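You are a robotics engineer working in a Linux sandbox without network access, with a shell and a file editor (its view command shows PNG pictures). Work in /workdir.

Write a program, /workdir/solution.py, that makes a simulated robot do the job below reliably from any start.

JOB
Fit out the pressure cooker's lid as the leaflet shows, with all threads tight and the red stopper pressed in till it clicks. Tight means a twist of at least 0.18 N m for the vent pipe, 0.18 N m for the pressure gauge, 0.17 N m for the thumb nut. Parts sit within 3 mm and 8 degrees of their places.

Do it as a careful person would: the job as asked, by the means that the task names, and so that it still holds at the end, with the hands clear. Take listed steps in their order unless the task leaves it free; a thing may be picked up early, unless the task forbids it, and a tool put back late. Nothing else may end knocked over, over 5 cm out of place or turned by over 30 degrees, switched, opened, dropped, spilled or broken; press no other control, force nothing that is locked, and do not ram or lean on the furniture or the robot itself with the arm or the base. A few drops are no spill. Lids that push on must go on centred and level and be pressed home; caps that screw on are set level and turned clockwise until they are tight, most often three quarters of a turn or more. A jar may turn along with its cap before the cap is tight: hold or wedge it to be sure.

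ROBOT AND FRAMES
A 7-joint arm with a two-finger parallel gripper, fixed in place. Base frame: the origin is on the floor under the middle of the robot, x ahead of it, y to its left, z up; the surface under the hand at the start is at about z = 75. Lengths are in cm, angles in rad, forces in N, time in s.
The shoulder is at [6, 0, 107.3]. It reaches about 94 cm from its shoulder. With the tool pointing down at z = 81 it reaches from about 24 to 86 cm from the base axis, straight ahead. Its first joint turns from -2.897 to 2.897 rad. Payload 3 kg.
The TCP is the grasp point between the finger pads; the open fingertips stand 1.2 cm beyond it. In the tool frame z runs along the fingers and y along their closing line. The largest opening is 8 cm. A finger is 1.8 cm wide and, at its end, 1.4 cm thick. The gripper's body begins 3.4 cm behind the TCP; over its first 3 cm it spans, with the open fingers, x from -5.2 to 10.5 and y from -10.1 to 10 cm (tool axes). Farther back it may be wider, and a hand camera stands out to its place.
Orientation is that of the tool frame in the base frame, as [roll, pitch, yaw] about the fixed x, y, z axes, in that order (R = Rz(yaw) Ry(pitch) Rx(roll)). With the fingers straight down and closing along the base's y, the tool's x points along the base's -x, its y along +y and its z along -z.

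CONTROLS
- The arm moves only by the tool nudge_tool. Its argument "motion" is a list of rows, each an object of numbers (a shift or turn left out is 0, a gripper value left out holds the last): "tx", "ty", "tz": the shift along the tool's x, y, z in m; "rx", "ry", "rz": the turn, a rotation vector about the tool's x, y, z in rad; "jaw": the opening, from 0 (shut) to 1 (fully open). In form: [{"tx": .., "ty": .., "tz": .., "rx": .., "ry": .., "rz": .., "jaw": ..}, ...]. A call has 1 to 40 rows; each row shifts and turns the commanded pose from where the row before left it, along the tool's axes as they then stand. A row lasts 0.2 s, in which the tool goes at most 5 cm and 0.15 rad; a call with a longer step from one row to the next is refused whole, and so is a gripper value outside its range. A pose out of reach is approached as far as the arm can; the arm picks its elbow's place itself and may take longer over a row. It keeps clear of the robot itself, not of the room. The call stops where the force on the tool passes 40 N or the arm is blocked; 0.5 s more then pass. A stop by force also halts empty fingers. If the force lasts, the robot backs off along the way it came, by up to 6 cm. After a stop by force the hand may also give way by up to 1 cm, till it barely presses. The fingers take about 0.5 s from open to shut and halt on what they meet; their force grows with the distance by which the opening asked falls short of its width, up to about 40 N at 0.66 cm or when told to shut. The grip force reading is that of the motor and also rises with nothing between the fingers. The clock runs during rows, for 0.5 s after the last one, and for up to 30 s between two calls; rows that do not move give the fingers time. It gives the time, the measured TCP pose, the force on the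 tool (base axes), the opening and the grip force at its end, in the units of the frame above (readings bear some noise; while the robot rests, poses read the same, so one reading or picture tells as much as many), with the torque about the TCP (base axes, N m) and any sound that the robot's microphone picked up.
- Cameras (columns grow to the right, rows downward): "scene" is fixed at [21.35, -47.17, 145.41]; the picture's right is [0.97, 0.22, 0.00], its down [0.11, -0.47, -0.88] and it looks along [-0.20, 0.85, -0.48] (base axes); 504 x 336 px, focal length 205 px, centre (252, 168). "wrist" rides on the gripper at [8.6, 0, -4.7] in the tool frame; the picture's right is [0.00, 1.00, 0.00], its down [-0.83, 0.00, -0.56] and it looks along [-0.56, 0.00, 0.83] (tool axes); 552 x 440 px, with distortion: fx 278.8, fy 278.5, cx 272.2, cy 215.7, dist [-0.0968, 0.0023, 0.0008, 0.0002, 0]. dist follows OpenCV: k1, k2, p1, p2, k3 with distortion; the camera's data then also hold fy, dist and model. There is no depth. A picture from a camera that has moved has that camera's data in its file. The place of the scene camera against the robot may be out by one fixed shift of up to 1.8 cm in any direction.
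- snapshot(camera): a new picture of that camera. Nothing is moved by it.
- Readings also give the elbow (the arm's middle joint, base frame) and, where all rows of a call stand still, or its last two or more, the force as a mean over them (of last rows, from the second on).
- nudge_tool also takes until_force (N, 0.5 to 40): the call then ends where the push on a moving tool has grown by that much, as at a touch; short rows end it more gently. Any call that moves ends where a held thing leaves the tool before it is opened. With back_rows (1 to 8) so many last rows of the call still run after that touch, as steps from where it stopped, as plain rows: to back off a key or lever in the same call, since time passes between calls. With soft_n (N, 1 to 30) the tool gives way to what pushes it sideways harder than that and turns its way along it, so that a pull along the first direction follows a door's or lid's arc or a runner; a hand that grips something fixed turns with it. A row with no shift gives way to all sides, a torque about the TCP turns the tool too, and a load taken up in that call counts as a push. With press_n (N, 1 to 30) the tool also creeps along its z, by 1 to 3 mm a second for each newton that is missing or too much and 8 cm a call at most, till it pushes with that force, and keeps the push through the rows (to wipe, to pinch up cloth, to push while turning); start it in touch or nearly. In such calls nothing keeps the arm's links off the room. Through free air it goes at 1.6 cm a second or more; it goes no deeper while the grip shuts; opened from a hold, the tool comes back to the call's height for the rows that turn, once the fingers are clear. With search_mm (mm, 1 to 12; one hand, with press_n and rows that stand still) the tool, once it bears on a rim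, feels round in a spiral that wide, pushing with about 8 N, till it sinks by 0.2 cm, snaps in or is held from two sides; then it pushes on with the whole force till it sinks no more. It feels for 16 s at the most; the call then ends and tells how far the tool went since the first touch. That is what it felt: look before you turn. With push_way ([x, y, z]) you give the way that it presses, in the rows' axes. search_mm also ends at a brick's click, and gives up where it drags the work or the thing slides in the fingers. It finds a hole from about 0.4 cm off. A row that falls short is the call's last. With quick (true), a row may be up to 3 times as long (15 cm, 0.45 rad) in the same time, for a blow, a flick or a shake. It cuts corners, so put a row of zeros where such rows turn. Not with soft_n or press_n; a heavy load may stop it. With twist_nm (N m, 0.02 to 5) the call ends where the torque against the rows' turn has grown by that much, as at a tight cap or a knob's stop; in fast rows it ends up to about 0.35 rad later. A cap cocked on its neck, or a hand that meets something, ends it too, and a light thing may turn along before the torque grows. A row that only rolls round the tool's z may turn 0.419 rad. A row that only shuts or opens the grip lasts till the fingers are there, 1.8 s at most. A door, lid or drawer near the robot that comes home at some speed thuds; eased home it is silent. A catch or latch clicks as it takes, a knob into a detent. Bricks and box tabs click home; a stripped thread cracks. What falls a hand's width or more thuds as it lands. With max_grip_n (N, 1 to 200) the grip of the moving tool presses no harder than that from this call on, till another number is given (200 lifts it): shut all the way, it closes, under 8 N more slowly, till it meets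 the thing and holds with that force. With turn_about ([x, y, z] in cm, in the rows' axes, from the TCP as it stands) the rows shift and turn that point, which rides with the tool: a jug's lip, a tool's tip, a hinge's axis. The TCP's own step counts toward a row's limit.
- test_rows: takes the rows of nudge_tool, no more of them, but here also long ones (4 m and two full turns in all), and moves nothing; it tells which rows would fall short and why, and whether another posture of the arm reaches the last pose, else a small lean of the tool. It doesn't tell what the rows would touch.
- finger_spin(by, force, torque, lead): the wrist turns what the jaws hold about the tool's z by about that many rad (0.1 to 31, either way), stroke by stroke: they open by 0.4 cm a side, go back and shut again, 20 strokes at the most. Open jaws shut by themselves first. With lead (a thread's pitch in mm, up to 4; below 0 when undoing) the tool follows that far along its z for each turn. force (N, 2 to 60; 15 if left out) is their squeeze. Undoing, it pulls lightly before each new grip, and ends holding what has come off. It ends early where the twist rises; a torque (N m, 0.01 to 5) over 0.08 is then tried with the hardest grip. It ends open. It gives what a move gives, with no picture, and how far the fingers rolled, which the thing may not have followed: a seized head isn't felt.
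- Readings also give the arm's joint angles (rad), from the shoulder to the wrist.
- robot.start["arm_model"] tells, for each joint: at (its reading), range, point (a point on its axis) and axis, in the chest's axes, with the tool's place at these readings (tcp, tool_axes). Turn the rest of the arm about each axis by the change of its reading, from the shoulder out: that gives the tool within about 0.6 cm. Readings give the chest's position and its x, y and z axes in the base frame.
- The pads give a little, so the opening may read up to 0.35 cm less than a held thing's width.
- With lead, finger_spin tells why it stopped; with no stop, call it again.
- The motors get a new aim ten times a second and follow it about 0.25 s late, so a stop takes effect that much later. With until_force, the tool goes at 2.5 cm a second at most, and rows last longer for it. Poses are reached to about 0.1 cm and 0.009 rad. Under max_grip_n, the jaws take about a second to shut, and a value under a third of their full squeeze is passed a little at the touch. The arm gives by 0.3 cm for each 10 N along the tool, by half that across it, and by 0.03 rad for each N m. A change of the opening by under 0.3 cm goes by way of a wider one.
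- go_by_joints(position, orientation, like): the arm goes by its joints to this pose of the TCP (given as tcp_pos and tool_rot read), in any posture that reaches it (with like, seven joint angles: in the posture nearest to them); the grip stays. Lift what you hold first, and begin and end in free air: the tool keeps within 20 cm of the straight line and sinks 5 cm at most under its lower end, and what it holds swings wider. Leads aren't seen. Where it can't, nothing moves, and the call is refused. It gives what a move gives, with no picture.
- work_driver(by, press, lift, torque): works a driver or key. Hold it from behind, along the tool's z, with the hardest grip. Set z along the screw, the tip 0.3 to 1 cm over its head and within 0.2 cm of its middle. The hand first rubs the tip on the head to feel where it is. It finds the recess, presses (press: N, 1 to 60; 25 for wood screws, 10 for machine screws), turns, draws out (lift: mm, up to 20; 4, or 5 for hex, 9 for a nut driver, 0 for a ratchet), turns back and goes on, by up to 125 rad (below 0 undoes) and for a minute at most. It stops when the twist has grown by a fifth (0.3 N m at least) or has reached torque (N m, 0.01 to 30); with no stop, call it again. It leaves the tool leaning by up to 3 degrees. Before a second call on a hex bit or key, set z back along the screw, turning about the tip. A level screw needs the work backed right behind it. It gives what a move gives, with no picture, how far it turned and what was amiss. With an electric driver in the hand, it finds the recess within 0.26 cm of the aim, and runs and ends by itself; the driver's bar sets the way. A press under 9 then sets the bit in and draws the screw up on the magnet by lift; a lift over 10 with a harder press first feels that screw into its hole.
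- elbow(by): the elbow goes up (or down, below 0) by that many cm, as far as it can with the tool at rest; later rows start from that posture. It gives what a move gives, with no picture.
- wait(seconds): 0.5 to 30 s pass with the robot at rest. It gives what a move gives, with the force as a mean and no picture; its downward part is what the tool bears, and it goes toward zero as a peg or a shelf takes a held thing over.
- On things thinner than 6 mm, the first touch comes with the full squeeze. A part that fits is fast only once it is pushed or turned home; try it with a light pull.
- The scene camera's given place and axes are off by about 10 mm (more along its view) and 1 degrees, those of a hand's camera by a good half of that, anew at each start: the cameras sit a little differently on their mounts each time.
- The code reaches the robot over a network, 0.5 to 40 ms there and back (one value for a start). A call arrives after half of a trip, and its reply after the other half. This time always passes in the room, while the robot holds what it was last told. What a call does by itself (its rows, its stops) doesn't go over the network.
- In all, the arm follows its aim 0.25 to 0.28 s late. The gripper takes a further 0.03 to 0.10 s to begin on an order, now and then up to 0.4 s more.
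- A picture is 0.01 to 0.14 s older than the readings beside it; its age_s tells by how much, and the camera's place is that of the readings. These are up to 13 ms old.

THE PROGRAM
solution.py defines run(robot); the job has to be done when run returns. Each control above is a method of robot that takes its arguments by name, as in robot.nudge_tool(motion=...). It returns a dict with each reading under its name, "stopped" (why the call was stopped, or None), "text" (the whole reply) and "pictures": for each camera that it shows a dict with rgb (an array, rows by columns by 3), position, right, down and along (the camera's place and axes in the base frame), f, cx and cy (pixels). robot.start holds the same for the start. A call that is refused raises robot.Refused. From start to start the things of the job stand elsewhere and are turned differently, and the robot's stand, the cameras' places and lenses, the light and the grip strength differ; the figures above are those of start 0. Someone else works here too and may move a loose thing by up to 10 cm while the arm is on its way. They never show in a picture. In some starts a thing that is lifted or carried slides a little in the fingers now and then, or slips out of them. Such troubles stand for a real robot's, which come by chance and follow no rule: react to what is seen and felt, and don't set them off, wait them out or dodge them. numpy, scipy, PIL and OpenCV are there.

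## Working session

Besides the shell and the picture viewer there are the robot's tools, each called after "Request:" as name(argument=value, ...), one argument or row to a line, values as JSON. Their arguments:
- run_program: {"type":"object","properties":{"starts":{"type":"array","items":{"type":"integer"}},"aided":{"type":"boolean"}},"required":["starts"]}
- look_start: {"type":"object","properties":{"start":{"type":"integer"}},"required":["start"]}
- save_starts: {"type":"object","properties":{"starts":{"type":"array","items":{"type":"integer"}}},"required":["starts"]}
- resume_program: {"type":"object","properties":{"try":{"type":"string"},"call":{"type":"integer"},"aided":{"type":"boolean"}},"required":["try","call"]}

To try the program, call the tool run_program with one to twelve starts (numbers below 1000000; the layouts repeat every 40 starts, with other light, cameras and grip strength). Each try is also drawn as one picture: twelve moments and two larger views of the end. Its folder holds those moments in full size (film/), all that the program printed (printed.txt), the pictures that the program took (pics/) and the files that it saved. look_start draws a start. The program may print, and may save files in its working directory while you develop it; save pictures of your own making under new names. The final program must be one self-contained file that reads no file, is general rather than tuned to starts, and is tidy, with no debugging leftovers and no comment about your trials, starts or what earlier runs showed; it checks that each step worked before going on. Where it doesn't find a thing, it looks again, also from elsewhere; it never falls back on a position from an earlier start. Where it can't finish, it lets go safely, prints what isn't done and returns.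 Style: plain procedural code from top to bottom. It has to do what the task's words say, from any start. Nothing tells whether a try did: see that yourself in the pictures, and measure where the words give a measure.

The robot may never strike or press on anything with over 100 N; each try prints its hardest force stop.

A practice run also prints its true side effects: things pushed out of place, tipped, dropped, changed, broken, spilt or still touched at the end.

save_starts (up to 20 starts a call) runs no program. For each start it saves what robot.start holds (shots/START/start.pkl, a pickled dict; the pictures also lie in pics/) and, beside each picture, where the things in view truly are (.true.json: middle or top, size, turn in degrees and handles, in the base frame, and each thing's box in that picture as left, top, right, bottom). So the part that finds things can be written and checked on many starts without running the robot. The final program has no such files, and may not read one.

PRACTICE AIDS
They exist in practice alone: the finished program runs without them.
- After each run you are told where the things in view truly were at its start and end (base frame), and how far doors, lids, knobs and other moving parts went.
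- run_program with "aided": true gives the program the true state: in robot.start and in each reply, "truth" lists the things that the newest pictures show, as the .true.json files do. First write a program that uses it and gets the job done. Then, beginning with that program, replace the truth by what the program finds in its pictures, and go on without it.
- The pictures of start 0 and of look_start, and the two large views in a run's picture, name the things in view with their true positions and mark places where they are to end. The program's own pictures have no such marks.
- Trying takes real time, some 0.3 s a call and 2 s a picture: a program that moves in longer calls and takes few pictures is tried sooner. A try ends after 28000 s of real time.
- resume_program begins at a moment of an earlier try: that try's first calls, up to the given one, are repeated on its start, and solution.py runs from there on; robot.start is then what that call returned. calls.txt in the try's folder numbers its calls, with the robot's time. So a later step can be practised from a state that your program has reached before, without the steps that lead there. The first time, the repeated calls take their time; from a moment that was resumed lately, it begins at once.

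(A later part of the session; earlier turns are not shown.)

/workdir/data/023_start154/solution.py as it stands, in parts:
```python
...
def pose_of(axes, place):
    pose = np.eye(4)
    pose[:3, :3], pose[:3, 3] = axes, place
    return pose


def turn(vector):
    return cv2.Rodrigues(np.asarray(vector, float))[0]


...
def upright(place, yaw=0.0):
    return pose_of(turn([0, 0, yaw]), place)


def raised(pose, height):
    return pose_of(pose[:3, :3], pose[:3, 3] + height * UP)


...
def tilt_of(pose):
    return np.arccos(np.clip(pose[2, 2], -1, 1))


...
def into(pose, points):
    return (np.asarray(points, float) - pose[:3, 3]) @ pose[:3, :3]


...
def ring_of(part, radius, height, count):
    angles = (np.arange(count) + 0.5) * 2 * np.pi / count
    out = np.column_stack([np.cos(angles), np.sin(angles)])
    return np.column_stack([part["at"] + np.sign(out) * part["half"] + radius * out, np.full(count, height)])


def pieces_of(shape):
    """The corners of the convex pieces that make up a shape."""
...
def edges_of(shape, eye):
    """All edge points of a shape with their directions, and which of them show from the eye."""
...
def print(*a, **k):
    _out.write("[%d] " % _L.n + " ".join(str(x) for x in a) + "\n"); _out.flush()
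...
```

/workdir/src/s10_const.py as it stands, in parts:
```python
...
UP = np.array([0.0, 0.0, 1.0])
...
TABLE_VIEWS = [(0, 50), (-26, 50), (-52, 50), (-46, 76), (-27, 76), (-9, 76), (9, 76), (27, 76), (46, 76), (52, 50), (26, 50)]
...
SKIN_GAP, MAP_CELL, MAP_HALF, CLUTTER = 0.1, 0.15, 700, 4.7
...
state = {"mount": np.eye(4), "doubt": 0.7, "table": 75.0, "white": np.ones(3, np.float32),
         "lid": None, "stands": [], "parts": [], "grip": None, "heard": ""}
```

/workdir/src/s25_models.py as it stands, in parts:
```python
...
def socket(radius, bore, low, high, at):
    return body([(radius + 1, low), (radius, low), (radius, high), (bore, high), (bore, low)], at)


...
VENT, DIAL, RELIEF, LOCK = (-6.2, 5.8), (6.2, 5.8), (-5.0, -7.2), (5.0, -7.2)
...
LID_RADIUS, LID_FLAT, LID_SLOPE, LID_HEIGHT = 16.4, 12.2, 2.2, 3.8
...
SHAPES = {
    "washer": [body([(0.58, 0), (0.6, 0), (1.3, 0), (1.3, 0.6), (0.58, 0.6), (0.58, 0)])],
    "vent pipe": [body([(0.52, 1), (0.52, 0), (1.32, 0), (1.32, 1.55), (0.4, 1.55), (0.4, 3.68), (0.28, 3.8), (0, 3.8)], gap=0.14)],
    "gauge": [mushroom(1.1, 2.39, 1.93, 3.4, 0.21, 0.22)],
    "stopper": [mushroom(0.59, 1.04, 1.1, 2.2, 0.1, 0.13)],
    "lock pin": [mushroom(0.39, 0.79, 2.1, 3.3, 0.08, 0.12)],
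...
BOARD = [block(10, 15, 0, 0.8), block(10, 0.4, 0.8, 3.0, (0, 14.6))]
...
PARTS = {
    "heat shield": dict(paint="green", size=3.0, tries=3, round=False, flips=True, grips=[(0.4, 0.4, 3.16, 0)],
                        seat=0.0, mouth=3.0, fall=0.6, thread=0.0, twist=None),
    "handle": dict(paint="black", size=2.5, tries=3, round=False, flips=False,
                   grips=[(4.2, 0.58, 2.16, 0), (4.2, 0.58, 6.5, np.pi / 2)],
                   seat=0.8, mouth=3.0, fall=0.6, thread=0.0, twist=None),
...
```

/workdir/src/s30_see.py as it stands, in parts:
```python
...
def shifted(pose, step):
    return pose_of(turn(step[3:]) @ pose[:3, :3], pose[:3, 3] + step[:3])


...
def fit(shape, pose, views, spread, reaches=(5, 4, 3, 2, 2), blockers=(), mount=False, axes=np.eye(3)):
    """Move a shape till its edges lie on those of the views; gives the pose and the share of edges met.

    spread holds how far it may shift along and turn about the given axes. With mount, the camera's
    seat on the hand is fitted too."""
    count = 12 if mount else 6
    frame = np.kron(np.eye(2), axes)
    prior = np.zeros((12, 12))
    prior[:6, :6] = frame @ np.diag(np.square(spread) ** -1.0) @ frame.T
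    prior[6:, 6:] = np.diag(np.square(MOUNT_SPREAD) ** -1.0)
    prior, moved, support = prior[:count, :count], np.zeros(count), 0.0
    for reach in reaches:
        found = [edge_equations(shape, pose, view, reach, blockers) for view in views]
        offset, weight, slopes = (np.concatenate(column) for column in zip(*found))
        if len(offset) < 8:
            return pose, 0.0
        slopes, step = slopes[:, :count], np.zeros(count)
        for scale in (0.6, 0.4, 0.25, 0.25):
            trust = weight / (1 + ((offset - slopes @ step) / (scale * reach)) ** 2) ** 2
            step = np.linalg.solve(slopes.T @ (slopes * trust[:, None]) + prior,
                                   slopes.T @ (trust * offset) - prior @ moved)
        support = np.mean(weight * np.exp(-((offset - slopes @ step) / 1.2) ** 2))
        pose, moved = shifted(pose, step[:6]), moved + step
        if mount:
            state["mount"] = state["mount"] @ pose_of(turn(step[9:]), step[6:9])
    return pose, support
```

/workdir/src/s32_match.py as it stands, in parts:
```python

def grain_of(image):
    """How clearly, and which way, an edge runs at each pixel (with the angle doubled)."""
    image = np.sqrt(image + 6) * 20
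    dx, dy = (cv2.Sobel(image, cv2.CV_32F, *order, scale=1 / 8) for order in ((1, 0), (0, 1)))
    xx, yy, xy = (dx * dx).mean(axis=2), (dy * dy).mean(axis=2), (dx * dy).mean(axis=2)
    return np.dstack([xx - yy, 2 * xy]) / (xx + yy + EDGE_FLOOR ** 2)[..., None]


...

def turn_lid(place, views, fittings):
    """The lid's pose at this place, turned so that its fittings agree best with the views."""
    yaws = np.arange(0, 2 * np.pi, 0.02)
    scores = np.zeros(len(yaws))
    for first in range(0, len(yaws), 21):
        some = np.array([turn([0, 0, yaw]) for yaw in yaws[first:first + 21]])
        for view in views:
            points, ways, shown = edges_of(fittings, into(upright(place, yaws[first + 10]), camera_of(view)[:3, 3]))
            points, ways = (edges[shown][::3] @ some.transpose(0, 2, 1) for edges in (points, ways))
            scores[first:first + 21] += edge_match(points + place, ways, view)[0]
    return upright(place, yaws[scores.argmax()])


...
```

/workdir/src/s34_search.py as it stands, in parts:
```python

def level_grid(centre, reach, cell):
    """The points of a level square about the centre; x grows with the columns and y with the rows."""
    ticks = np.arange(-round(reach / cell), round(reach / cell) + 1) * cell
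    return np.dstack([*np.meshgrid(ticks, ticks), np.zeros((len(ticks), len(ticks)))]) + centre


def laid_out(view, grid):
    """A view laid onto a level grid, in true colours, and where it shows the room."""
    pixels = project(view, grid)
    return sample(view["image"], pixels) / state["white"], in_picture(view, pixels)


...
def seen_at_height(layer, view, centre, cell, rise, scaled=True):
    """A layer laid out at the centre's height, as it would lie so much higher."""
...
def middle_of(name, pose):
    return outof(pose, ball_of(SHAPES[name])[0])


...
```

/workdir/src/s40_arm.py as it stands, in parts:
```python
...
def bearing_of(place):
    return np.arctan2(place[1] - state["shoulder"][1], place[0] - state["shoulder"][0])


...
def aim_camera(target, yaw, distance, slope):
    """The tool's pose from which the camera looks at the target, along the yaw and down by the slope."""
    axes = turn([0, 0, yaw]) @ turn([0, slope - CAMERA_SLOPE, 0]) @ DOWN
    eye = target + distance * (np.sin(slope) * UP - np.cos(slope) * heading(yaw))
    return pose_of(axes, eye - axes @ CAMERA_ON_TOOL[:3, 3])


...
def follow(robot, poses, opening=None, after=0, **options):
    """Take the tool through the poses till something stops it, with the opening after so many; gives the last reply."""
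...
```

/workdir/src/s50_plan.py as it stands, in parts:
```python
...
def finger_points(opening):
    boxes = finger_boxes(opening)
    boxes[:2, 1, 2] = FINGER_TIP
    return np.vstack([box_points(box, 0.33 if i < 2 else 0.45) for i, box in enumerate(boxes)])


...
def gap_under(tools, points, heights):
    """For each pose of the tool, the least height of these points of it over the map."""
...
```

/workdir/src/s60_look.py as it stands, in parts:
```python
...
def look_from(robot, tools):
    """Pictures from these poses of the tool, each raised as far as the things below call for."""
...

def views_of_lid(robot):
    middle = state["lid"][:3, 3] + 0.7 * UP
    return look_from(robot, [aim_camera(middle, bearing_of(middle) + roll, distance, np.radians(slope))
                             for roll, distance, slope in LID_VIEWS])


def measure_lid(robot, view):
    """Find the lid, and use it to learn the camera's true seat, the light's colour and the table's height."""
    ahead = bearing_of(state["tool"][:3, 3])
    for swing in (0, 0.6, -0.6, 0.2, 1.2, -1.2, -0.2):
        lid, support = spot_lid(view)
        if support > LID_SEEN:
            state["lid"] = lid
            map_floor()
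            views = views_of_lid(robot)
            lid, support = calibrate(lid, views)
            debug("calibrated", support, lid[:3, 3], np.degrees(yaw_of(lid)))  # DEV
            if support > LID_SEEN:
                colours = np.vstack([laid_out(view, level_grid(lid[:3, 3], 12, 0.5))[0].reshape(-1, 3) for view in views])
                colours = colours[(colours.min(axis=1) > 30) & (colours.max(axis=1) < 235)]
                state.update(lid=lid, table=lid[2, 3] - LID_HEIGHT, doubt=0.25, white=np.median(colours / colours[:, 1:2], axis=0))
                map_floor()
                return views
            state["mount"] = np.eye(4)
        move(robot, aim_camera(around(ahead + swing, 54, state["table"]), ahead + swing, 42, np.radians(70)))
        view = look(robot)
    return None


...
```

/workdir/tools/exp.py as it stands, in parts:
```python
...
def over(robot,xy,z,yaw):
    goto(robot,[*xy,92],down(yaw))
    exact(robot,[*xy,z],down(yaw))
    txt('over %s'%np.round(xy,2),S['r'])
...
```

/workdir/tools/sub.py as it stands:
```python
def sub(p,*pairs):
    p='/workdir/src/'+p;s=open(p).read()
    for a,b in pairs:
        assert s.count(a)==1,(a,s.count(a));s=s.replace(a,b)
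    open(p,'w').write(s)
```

```bash
cd /workdir && cat > /tmp/e.py <<'EOF'
exec(open('tools/sub.py').read())
sub('s32_match.py',('''def grain_of(image):''','''# ---------------------------------------------------------------- finding the lid

def grain_of(image):'''))
sub('s34_search.py',('''def level_grid(centre''','''# ---------------------------------------------------------------- finding the parts

def level_grid(centre'''))
EOF
python /tmp/e.py; cat > tools/final.py <<'EOF'
"""final.py : the single file without development lines"""
import glob
s=''.join(open(f).read() for f in sorted(glob.glob('/workdir/src/s*.py')))
s=''.join(l for l in s.splitlines(True) if not l.rstrip().endswith('# DEV'))
compile(s,'solution','exec');open('/workdir/solution.py','w').write(s)
EOF
python tools/final.py; wc solution.py; grep -n "debug\|checkpoint\|DEV\|truth\|open(" solution.py; python -m pyflakes solution.py 2>&1 | head; awk '{if(length($0)>120)c++; if(length($0)>130)d++} END{print c,d}' solution.py
python - <<'EOF'
import ast,re,collections
src=open('/workdir/solution.py').read();t=ast.parse(src)
names=collections.Counter(n.id for n in ast.walk(t) if isinstance(n,ast.Name) and isinstance(n.ctx,ast.Load))
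for n in t.body:
    if isinstance(n,ast.FunctionDef):
        if not names[n.name]: print('unused function',n.name)
        st={x.id for x in ast.walk(n) if isinstance(x,ast.Name) and isinstance(x.ctx,ast.Store)}|{a.arg for a in n.args.args}
        ld={x.id for x in ast.walk(n) if isinstance(x,ast.Name) and isinstance(x.ctx,ast.Load)}
        if st-ld-{'_'}: print(n.name,'unused',st-ld-{'_'})
        top={m.name for m in t.body if isinstance(m,ast.FunctionDef)}
        if st&top: print(n.name,'shadows',st&top)
    elif isinstance(n,ast.Assign):
        for x in ast.walk(n.targets[0]):
            if isinstance(x,ast.Name) and not names[x.id]: print('unused const',x.id)
EOF
awk 'length($0)>120{print FILENAME":"FNR": "length($0)}' src/s*.py | grep -c .; grep -v "# DEV" -h src/s*.py | awk 'length($0)>120' | head -70
```

```text
 1851 11887 93401 solution.py
python3.13: No module named pyflakes
33 7
fit shadows {'moved'}
turn_lid shadows {'fittings'}
unused function run
37
"""Fit out a pressure cooker's lid: find the parts with the hand's camera, seat them in the leaflet's order, and make them fast.
TABLE_VIEWS = [(0, 50), (-26, 50), (-52, 50), (-46, 76), (-27, 76), (-9, 76), (9, 76), (27, 76), (46, 76), (52, 50), (26, 50)]
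LID_DISH = [body([(0, -LID_HEIGHT), (LID_RADIUS, -LID_HEIGHT), (LID_RADIUS, -LID_SLOPE), (LID_FLAT, 0), (0, 0)], gap=0.6)]
LID_FITTINGS = ([body([(2.5, 0), (1.3, 0), (1.3, 0.38), (0.49, 0.38), (0.49, 1.88), (0, 1.88)], at) for at in (VENT, DIAL)]
    "vent pipe": [body([(0.52, 1), (0.52, 0), (1.32, 0), (1.32, 1.55), (0.4, 1.55), (0.4, 3.68), (0.28, 3.8), (0, 3.8)], gap=0.14)],
VALVE_PEGS = [peg(0.45, 0.8, 1.6, (4.5, -3.5)), socket(1.1, 0.65, 0.8, 1.6, (4.5, 4.5)), socket(0.9, 0.45, 0.8, 2.2, (0, 10))]
    lengthwise = np.linalg.norm(values[:, 1:-2, 2] + values[:, 2:-1, 2] - values[:, 1:-2, 0] - values[:, 2:-1, 0], axis=-1) / 4
    agreement = grain[..., 0] * (along[..., 1] ** 2 - along[..., 0] ** 2) - 2 * grain[..., 1] * along[..., 0] * along[..., 1]
    """Fit the lid and the camera's seat on the hand to views from all round; gives the lid's pose and the fit's worth."""
            total += np.array([seen_at_height(match, view, centre, cell, rise, False) for rise in rises])[:, 10:-10, 10:-10]
        return [turn([0, 0, yaw]) @ turn([roll, 0, 0]) for roll in np.radians([0, 90, 180, 270])[:2 if PARTS[name]["flips"] else 4]
                points += [ring_of(part, inner + t * (outer - inner), low + t * (high - low), int(max(inner, outer) * 7 / SKIN_GAP) + 4)
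    """The pose of the leaflet behind the lid, from its foot and then its sides, and how well those agree with the views."""
    """For tool poses: the wrist's centre, the forearm's way, the last joint's angle, and the slack (cm) to the arm's limits."""
    crowding = np.clip(0.15 - gap_under(tools, finger_points(opening), coarse), 0, 0.8) + 0.5 * np.clip(0.8 - hand, 0, 1)
                    cost = max(1.2 - covered, 0) + 1.6 * aside ** 2 + 0.2 * abs(aside) + 1.2 * abs(lean) + 0.6 * depth ** 2 + 0.1 * across
    """For parts that will fall on their sides: how hard it would be to take them up again, leaning toward their tops."""
    bearings = [(bearing_of(state["lid"][:3, 3]) + np.radians(angle + swing), distance) for angle, distance in TABLE_VIEWS]
                colours = np.vstack([laid_out(view, level_grid(lid[:3, 3], 12, 0.5))[0].reshape(-1, 3) for view in views])
                state.update(lid=lid, table=lid[2, 3] - LID_HEIGHT, doubt=0.25, white=np.median(colours / colours[:, 1:2], axis=0))
        views = look_from(robot, [aim_camera(middle, bearing_of(middle) + roll, 34, np.radians(68)) for roll in (-0.4, 0.6, 1.6)])
    known += [outof(stand["pose"], np.vstack(pieces_of(BOARD))) for stand in state["stands"] if stand["name"] != "leaflet"]
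        wider = look_from(robot, [aim_camera(place, bearing_of(place) + roll, 30, np.radians(68)) for roll in (1.6, 0.6, -0.4)])
    kept, support = fit(SHAPES[name], tool @ grip["held"], [view], [0.02, 0.02, 0.02, 1e-3, 1e-3, 1e-3], (3, 2), axes=tool[:3, :3])
    slid, better = max(((pose, worth - 0.25 * np.linalg.norm(middle_of(name, pose) - middle_of(name, kept))) for pose, worth in fits),
    return offset is not None and np.hypot(*offset[:2, 3]) < 0.27 and abs(offset[2, 3]) < 0.25 and tilt_of(offset) < 0.12
    pose, support = max((fit(SHAPES[name], raised(seat, height), views, [0.3, 0.3, 0.5, 0.1, 0.1, 0.05], (5, 4, 3, 2, 2), behind)
                         for height in np.arange(0, facts["mouth"] - facts["seat"] + 0.2, 0.3)), key=lambda item: item[1])
            state["grip"] = {"part": part, "held": pose_of(grasp["held"][:3, :3], grasp["held"][:3, 3] + slip * [1, 0, 1]),
                             "width": grasp["width"] if neat else round(state["opening"], 1), "direct": neat and grasp["direct"]}
    """Hold the part over its seat by what the camera shows of both; gives the tool's pose there and how far to stay over it."""
    follow(robot, [axis @ upright(-0.1 * UP, -angle) @ np.linalg.inv(axis) @ state["aim"] for angle in angles], twist_nm=0.15)
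    """Turn the gripped part in small steps, till it bears enough twist over several of them; gives the most that it bore."""
```

```bash
cd /workdir && cp -r src /tmp/src_before && cat > /tmp/e.py <<'EOF'
exec(open('tools/sub.py').read())
sub('s10_const.py',
('''"""Fit out a pressure cooker's lid: find the parts with the hand's camera, seat them in the leaflet's order, and make them fast.

Lengths are in cm, angles in rad, forces in N and twists in N m. A pose is a 4 x 4 matrix in the base frame."""''',
'''"""Fit out a pressure cooker's lid.

The parts are found with the hand's camera, seated in the leaflet's order and made fast, and each is then looked over.
Lengths are in cm, angles in rad, forces in N and twists in N m. A pose is a 4 x 4 matrix in the base frame."""'''),
('''(-9, 76), (9, 76), (27, 76)''','''(-9, 76),
               (9, 76), (27, 76)'''))
sub('s25_models.py',
('''(LID_RADIUS, -LID_SLOPE), (LID_FLAT, 0), (0, 0)], gap=0.6)]''','''(LID_RADIUS, -LID_SLOPE), (LID_FLAT, 0), (0, 0)],
                 gap=0.6)]'''),
('''(0.49, 1.88), (0, 1.88)], at) for at in (VENT, DIAL)]''','''(0.49, 1.88), (0, 1.88)], at)
                 for at in (VENT, DIAL)]'''),
('''(0.28, 3.8), (0, 3.8)], gap=0.14)],''','''(0.28, 3.8), (0, 3.8)],
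                       gap=0.14)],'''),
('''1.6, (4.5, 4.5)), socket(0.9''','''1.6, (4.5, 4.5)),
              socket(0.9'''))
sub('s30_see.py',
('''    lengthwise = np.linalg.norm(values[:, 1:-2, 2] + values[:, 2:-1, 2] - values[:, 1:-2, 0] - values[:, 2:-1, 0], axis=-1) / 4
''','''    between = values[:, 1:-2] + values[:, 2:-1]
    lengthwise = np.linalg.norm(between[:, :, 2] - between[:, :, 0], axis=-1) / 4
'''),
('prior, moved, support = prior','prior, so_far, support = prior'),
('- prior @ moved)','- prior @ so_far)'),
('pose, moved = shifted(pose, step[:6]), moved + step','pose, so_far = shifted(pose, step[:6]), so_far + step'))
sub('s32_match.py',
('''    agreement = grain[..., 0] * (along[..., 1] ** 2 - along[..., 0] ** 2) - 2 * grain[..., 1] * along[..., 0] * along[..., 1]
''','''    x, y = along[..., 0], along[..., 1]
    agreement = grain[..., 0] * (y ** 2 - x ** 2) - 2 * grain[..., 1] * x * y
'''),
('''to views from all round; gives the lid's pose and the fit's worth."""''','''to views from all round; gives the lid's pose and support."""'''),
('def turn_lid(place, views, fittings):','def turn_lid(place, views, shape):'),
('''edges_of(fittings, into(upright(place''','''edges_of(shape, into(upright(place'''))
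sub('s34_search.py',
('''            total += np.array([seen_at_height(match, view, centre, cell, rise, False) for rise in rises])[:, 10:-10, 10:-10]
''','''            stack = np.array([seen_at_height(match, view, centre, cell, rise, False) for rise in rises])
            total += stack[:, 10:-10, 10:-10]
'''),
('''        return [turn([0, 0, yaw]) @ turn([roll, 0, 0]) for roll in np.radians([0, 90, 180, 270])[:2 if PARTS[name]["flips"] else 4]
                for yaw in np.radians(np.arange(0, 180, 5))]
''','''        rolls = np.radians([0, 90, 180, 270])[:2 if PARTS[name]["flips"] else 4]
        return [turn([0, 0, yaw]) @ turn([roll, 0, 0]) for roll in rolls for yaw in np.radians(np.arange(0, 180, 5))]
'''))
sub('s36_world.py',
('''                points += [ring_of(part, inner + t * (outer - inner), low + t * (high - low), int(max(inner, outer) * 7 / SKIN_GAP) + 4)
''','''                count = int(max(inner, outer) * 7 / SKIN_GAP) + 4
                points += [ring_of(part, inner + t * (outer - inner), low + t * (high - low), count)
'''),
('''and then its sides, and how well those agree with the views."""''','''and then its sides, and how well those show."""'''))
sub('s40_arm.py',
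('''the last joint's angle, and the slack (cm) to the arm's limits."""''','''the last joint's angle, and the slack to the limits."""'''))
sub('s50_plan.py',
('''    crowding = np.clip(0.15 - gap_under(tools, finger_points(opening), coarse), 0, 0.8) + 0.5 * np.clip(0.8 - hand, 0, 1)
''','''    beside = gap_under(tools, finger_points(opening), coarse)
    crowding = np.clip(0.15 - beside, 0, 0.8) + 0.5 * np.clip(0.8 - hand, 0, 1)
'''),
('''                    cost = max(1.2 - covered, 0) + 1.6 * aside ** 2 + 0.2 * abs(aside) + 1.2 * abs(lean) + 0.6 * depth ** 2 + 0.1 * across
''','''                    cost = (max(1.2 - covered, 0) + 1.6 * aside ** 2 + 0.2 * abs(aside)
                            + 1.2 * abs(lean) + 0.6 * depth ** 2 + 0.1 * across)
'''),
('''how hard it would be to take them up again, leaning toward their tops."""''','''how hard it is to take them up again, leaning toward their tops."""'''))
sub('s60_look.py',
('''    bearings = [(bearing_of(state["lid"][:3, 3]) + np.radians(angle + swing), distance) for angle, distance in TABLE_VIEWS]
''','''    ahead = bearing_of(state["lid"][:3, 3])
    bearings = [(ahead + np.radians(angle + swing), distance) for angle, distance in TABLE_VIEWS]
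'''),
('''def views_of_lid(robot):''','''def look_wide(robot, place, distance, rolls):
    """Pictures of the surroundings of a place, from so far off and from these sides."""
    return look_from(robot, [aim_camera(place, bearing_of(place) + roll, distance, np.radians(68)) for roll in rolls])


def views_of_lid(robot):'''),
('''def measure_lid(robot, view):''','''def light_on(lid, views):
    """The colour of the light, as the lid's bare metal shows it."""
    colours = np.vstack([laid_out(view, level_grid(lid[:3, 3], 12, 0.5))[0].reshape(-1, 3) for view in views])
    colours = colours[(colours.min(axis=1) > 30) & (colours.max(axis=1) < 235)]
    return np.median(colours / colours[:, 1:2], axis=0)


def measure_lid(robot, view):'''),
('''                colours = np.vstack([laid_out(view, level_grid(lid[:3, 3], 12, 0.5))[0].reshape(-1, 3) for view in views])
                colours = colours[(colours.min(axis=1) > 30) & (colours.max(axis=1) < 235)]
                state.update(lid=lid, table=lid[2, 3] - LID_HEIGHT, doubt=0.25, white=np.median(colours / colours[:, 1:2], axis=0))
''','''                state.update(lid=lid, table=lid[2, 3] - LID_HEIGHT, doubt=0.25, white=light_on(lid, views))
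'''),
('''look_from(robot, [aim_camera(middle, bearing_of(middle) + roll, 34, np.radians(68)) for roll in (-0.4, 0.6, 1.6)])''','''look_wide(robot, middle, 34, (-0.4, 0.6, 1.6))'''),
('''look_from(robot, [aim_camera(place, bearing_of(place) + roll, 30, np.radians(68)) for roll in (1.6, 0.6, -0.4)])''','''look_wide(robot, place, 30, (1.6, 0.6, -0.4))'''),
('''np.vstack(pieces_of(BOARD))) for stand in state["stands"] if''','''np.vstack(pieces_of(BOARD)))
              for stand in state["stands"] if'''),
('''[0.02, 0.02, 0.02, 1e-3, 1e-3, 1e-3], (3, 2), axes=tool[:3, :3])''','''[0.02, 0.02, 0.02, 1e-3, 1e-3, 1e-3], (3, 2),
                        axes=tool[:3, :3])'''),
('''    slid, better = max(((pose, worth - 0.25 * np.linalg.norm(middle_of(name, pose) - middle_of(name, kept))) for pose, worth in fits),
                       key=lambda item: item[1])
''','''    slid, better = max(((pose, worth - 0.25 * np.linalg.norm(middle_of(name, pose) - middle_of(name, kept)))
                        for pose, worth in fits), key=lambda item: item[1])
'''),
('''    return offset is not None and np.hypot(*offset[:2, 3]) < 0.27 and abs(offset[2, 3]) < 0.25 and tilt_of(offset) < 0.12
''','''    if offset is None:
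        return False
    return np.hypot(*offset[:2, 3]) < 0.27 and abs(offset[2, 3]) < 0.25 and tilt_of(offset) < 0.12
'''),
('''    pose, support = max((fit(SHAPES[name], raised(seat, height), views, [0.3, 0.3, 0.5, 0.1, 0.1, 0.05], (5, 4, 3, 2, 2), behind)
                         for height in np.arange(0, facts["mouth"] - facts["seat"] + 0.2, 0.3)), key=lambda item: item[1])
''','''    fits = [fit(SHAPES[name], raised(seat, height), views, [0.3, 0.3, 0.5, 0.1, 0.1, 0.05], blockers=behind)
            for height in np.arange(0, facts["mouth"] - facts["seat"] + 0.2, 0.3)]
    pose, support = max(fits, key=lambda item: item[1])
'''))
sub('s70_work.py',
('''            state["grip"] = {"part": part, "held": pose_of(grasp["held"][:3, :3], grasp["held"][:3, 3] + slip * [1, 0, 1]),
                             "width": grasp["width"] if neat else round(state["opening"], 1), "direct": neat and grasp["direct"]}
''','''            held = pose_of(grasp["held"][:3, :3], grasp["held"][:3, 3] + slip * [1, 0, 1])
            width = grasp["width"] if neat else round(state["opening"], 1)
            state["grip"] = {"part": part, "held": held, "width": width, "direct": neat and grasp["direct"]}
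'''),
('''by what the camera shows of both; gives the tool's pose there and how far to stay over it."""''','''by what the camera shows; gives the tool's pose there and how far to stay up."""'''),
('''    follow(robot, [axis @ upright(-0.1 * UP, -angle) @ np.linalg.inv(axis) @ state["aim"] for angle in angles], twist_nm=0.15)
''','''    poses = [axis @ upright(-0.1 * UP, -angle) @ np.linalg.inv(axis) @ state["aim"] for angle in angles]
    follow(robot, poses, twist_nm=0.15)
'''),
('''till it bears enough twist over several of them; gives the most that it bore."""''','''till it bears enough twist over several; gives the most it bore."""'''))
EOF
python /tmp/e.py && python tools/final.py && awk 'length($0)>120' solution.py; python - <<'EOF'
import ast,builtins
src=open('/workdir/solution.py').read();t=ast.parse(src)
g={}
exec(src,g)
for n in t.body:
    if isinstance(n,ast.FunctionDef):
        st={x.id for x in ast.walk(n) if isinstance(x,ast.Name) and isinstance(x.ctx,ast.Store)}|{a.arg for f in ast.walk(n) if isinstance(f,(ast.FunctionDef,ast.Lambda)) for a in f.args.args+([f.args.kwarg] if f.args.kwarg else [])}|{f.name for f in ast.walk(n) if isinstance(f,ast.FunctionDef)}|{h.name for h in ast.walk(n) if isinstance(h,ast.ExceptHandler)}
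        for x in ast.walk(n):
            if isinstance(x,ast.Name) and x.id not in st and x.id not in g and not hasattr(builtins,x.id): print('undefined',n.name,x.id)
print('ok',len(src.splitlines()))
EOF
grep -n "#" solution.py | grep -v "# ------" | cut -c1-150
```

```text
ok 1881
16:# The arm: the lengths of its links, its span from shoulder to wrist, and the travel of its last joint.
21:# The hand, in the tool's frame. A finger's boxes are given from its pad outward, then along the tool.
29:# The hand's camera, and how far its true seat may be from the nominal one.
34:# Views of the lid (turn, distance, slope in degrees) and of the table (bearing from the lid in degrees, distance).
39:# Seeing: steps along a line of sight, the faintest edge, and the share of edges that a match must meet.
44:# The map of heights, and the height over the table that counts as taken wherever the hand travels.
47:# Handling: forces, the cost of a second grasp, the strokes that run a thread down, and the twists that end them.
52:# All that is learnt during a run.
245:# The lid's frame lies in the middle of its flat top, with y toward the two threaded bosses.
256:# Each part's frame lies in the middle of its foot, with z up along its axis.
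272:# A thumb nut takes its thread only with the countersunk face down: the radii of its hole there and on top.
277:# A board's frame lies on the table under its middle, with y toward its rail. The leaflet's lies in the middle
278:# of its foot; its edges are given by the foot's two ends and the slant of its sides.
291:# Hue (degrees) with its tolerance, and the least and most saturation.
296:# For each part, the easiest to find first:
297:#   paint, size, tries: its colour, the size of that spot, and how many such spots to try
298:#   round, flips: whether its outline is the same when turned about its axis, and when upside down
299:#   grips: height, half height, width and turn of the places where it can be held
300:#   seat, mouth: the heights of its foot over the lid when seated and when it first meets what guides it
301:#   fall: how far it may be left to slide home by itself
302:#   thread, twist: how far it runs down a thread, and the twist that makes it tight
1590:    # A part that does not show from here has been moved, or is only hidden if it was found in the same place again.
1661:        # It settles by its own weight, so the fingers can open well clear of the lid.
1676:        # It has slid past its thread, so it is upside down.
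1714:    # The fingers slip on a narrow part before its thread can strip; a wide one is turned slowly and held lightly.
1752:            # Where a weak grip slips first, each further stroke still takes the thread on a little.
```

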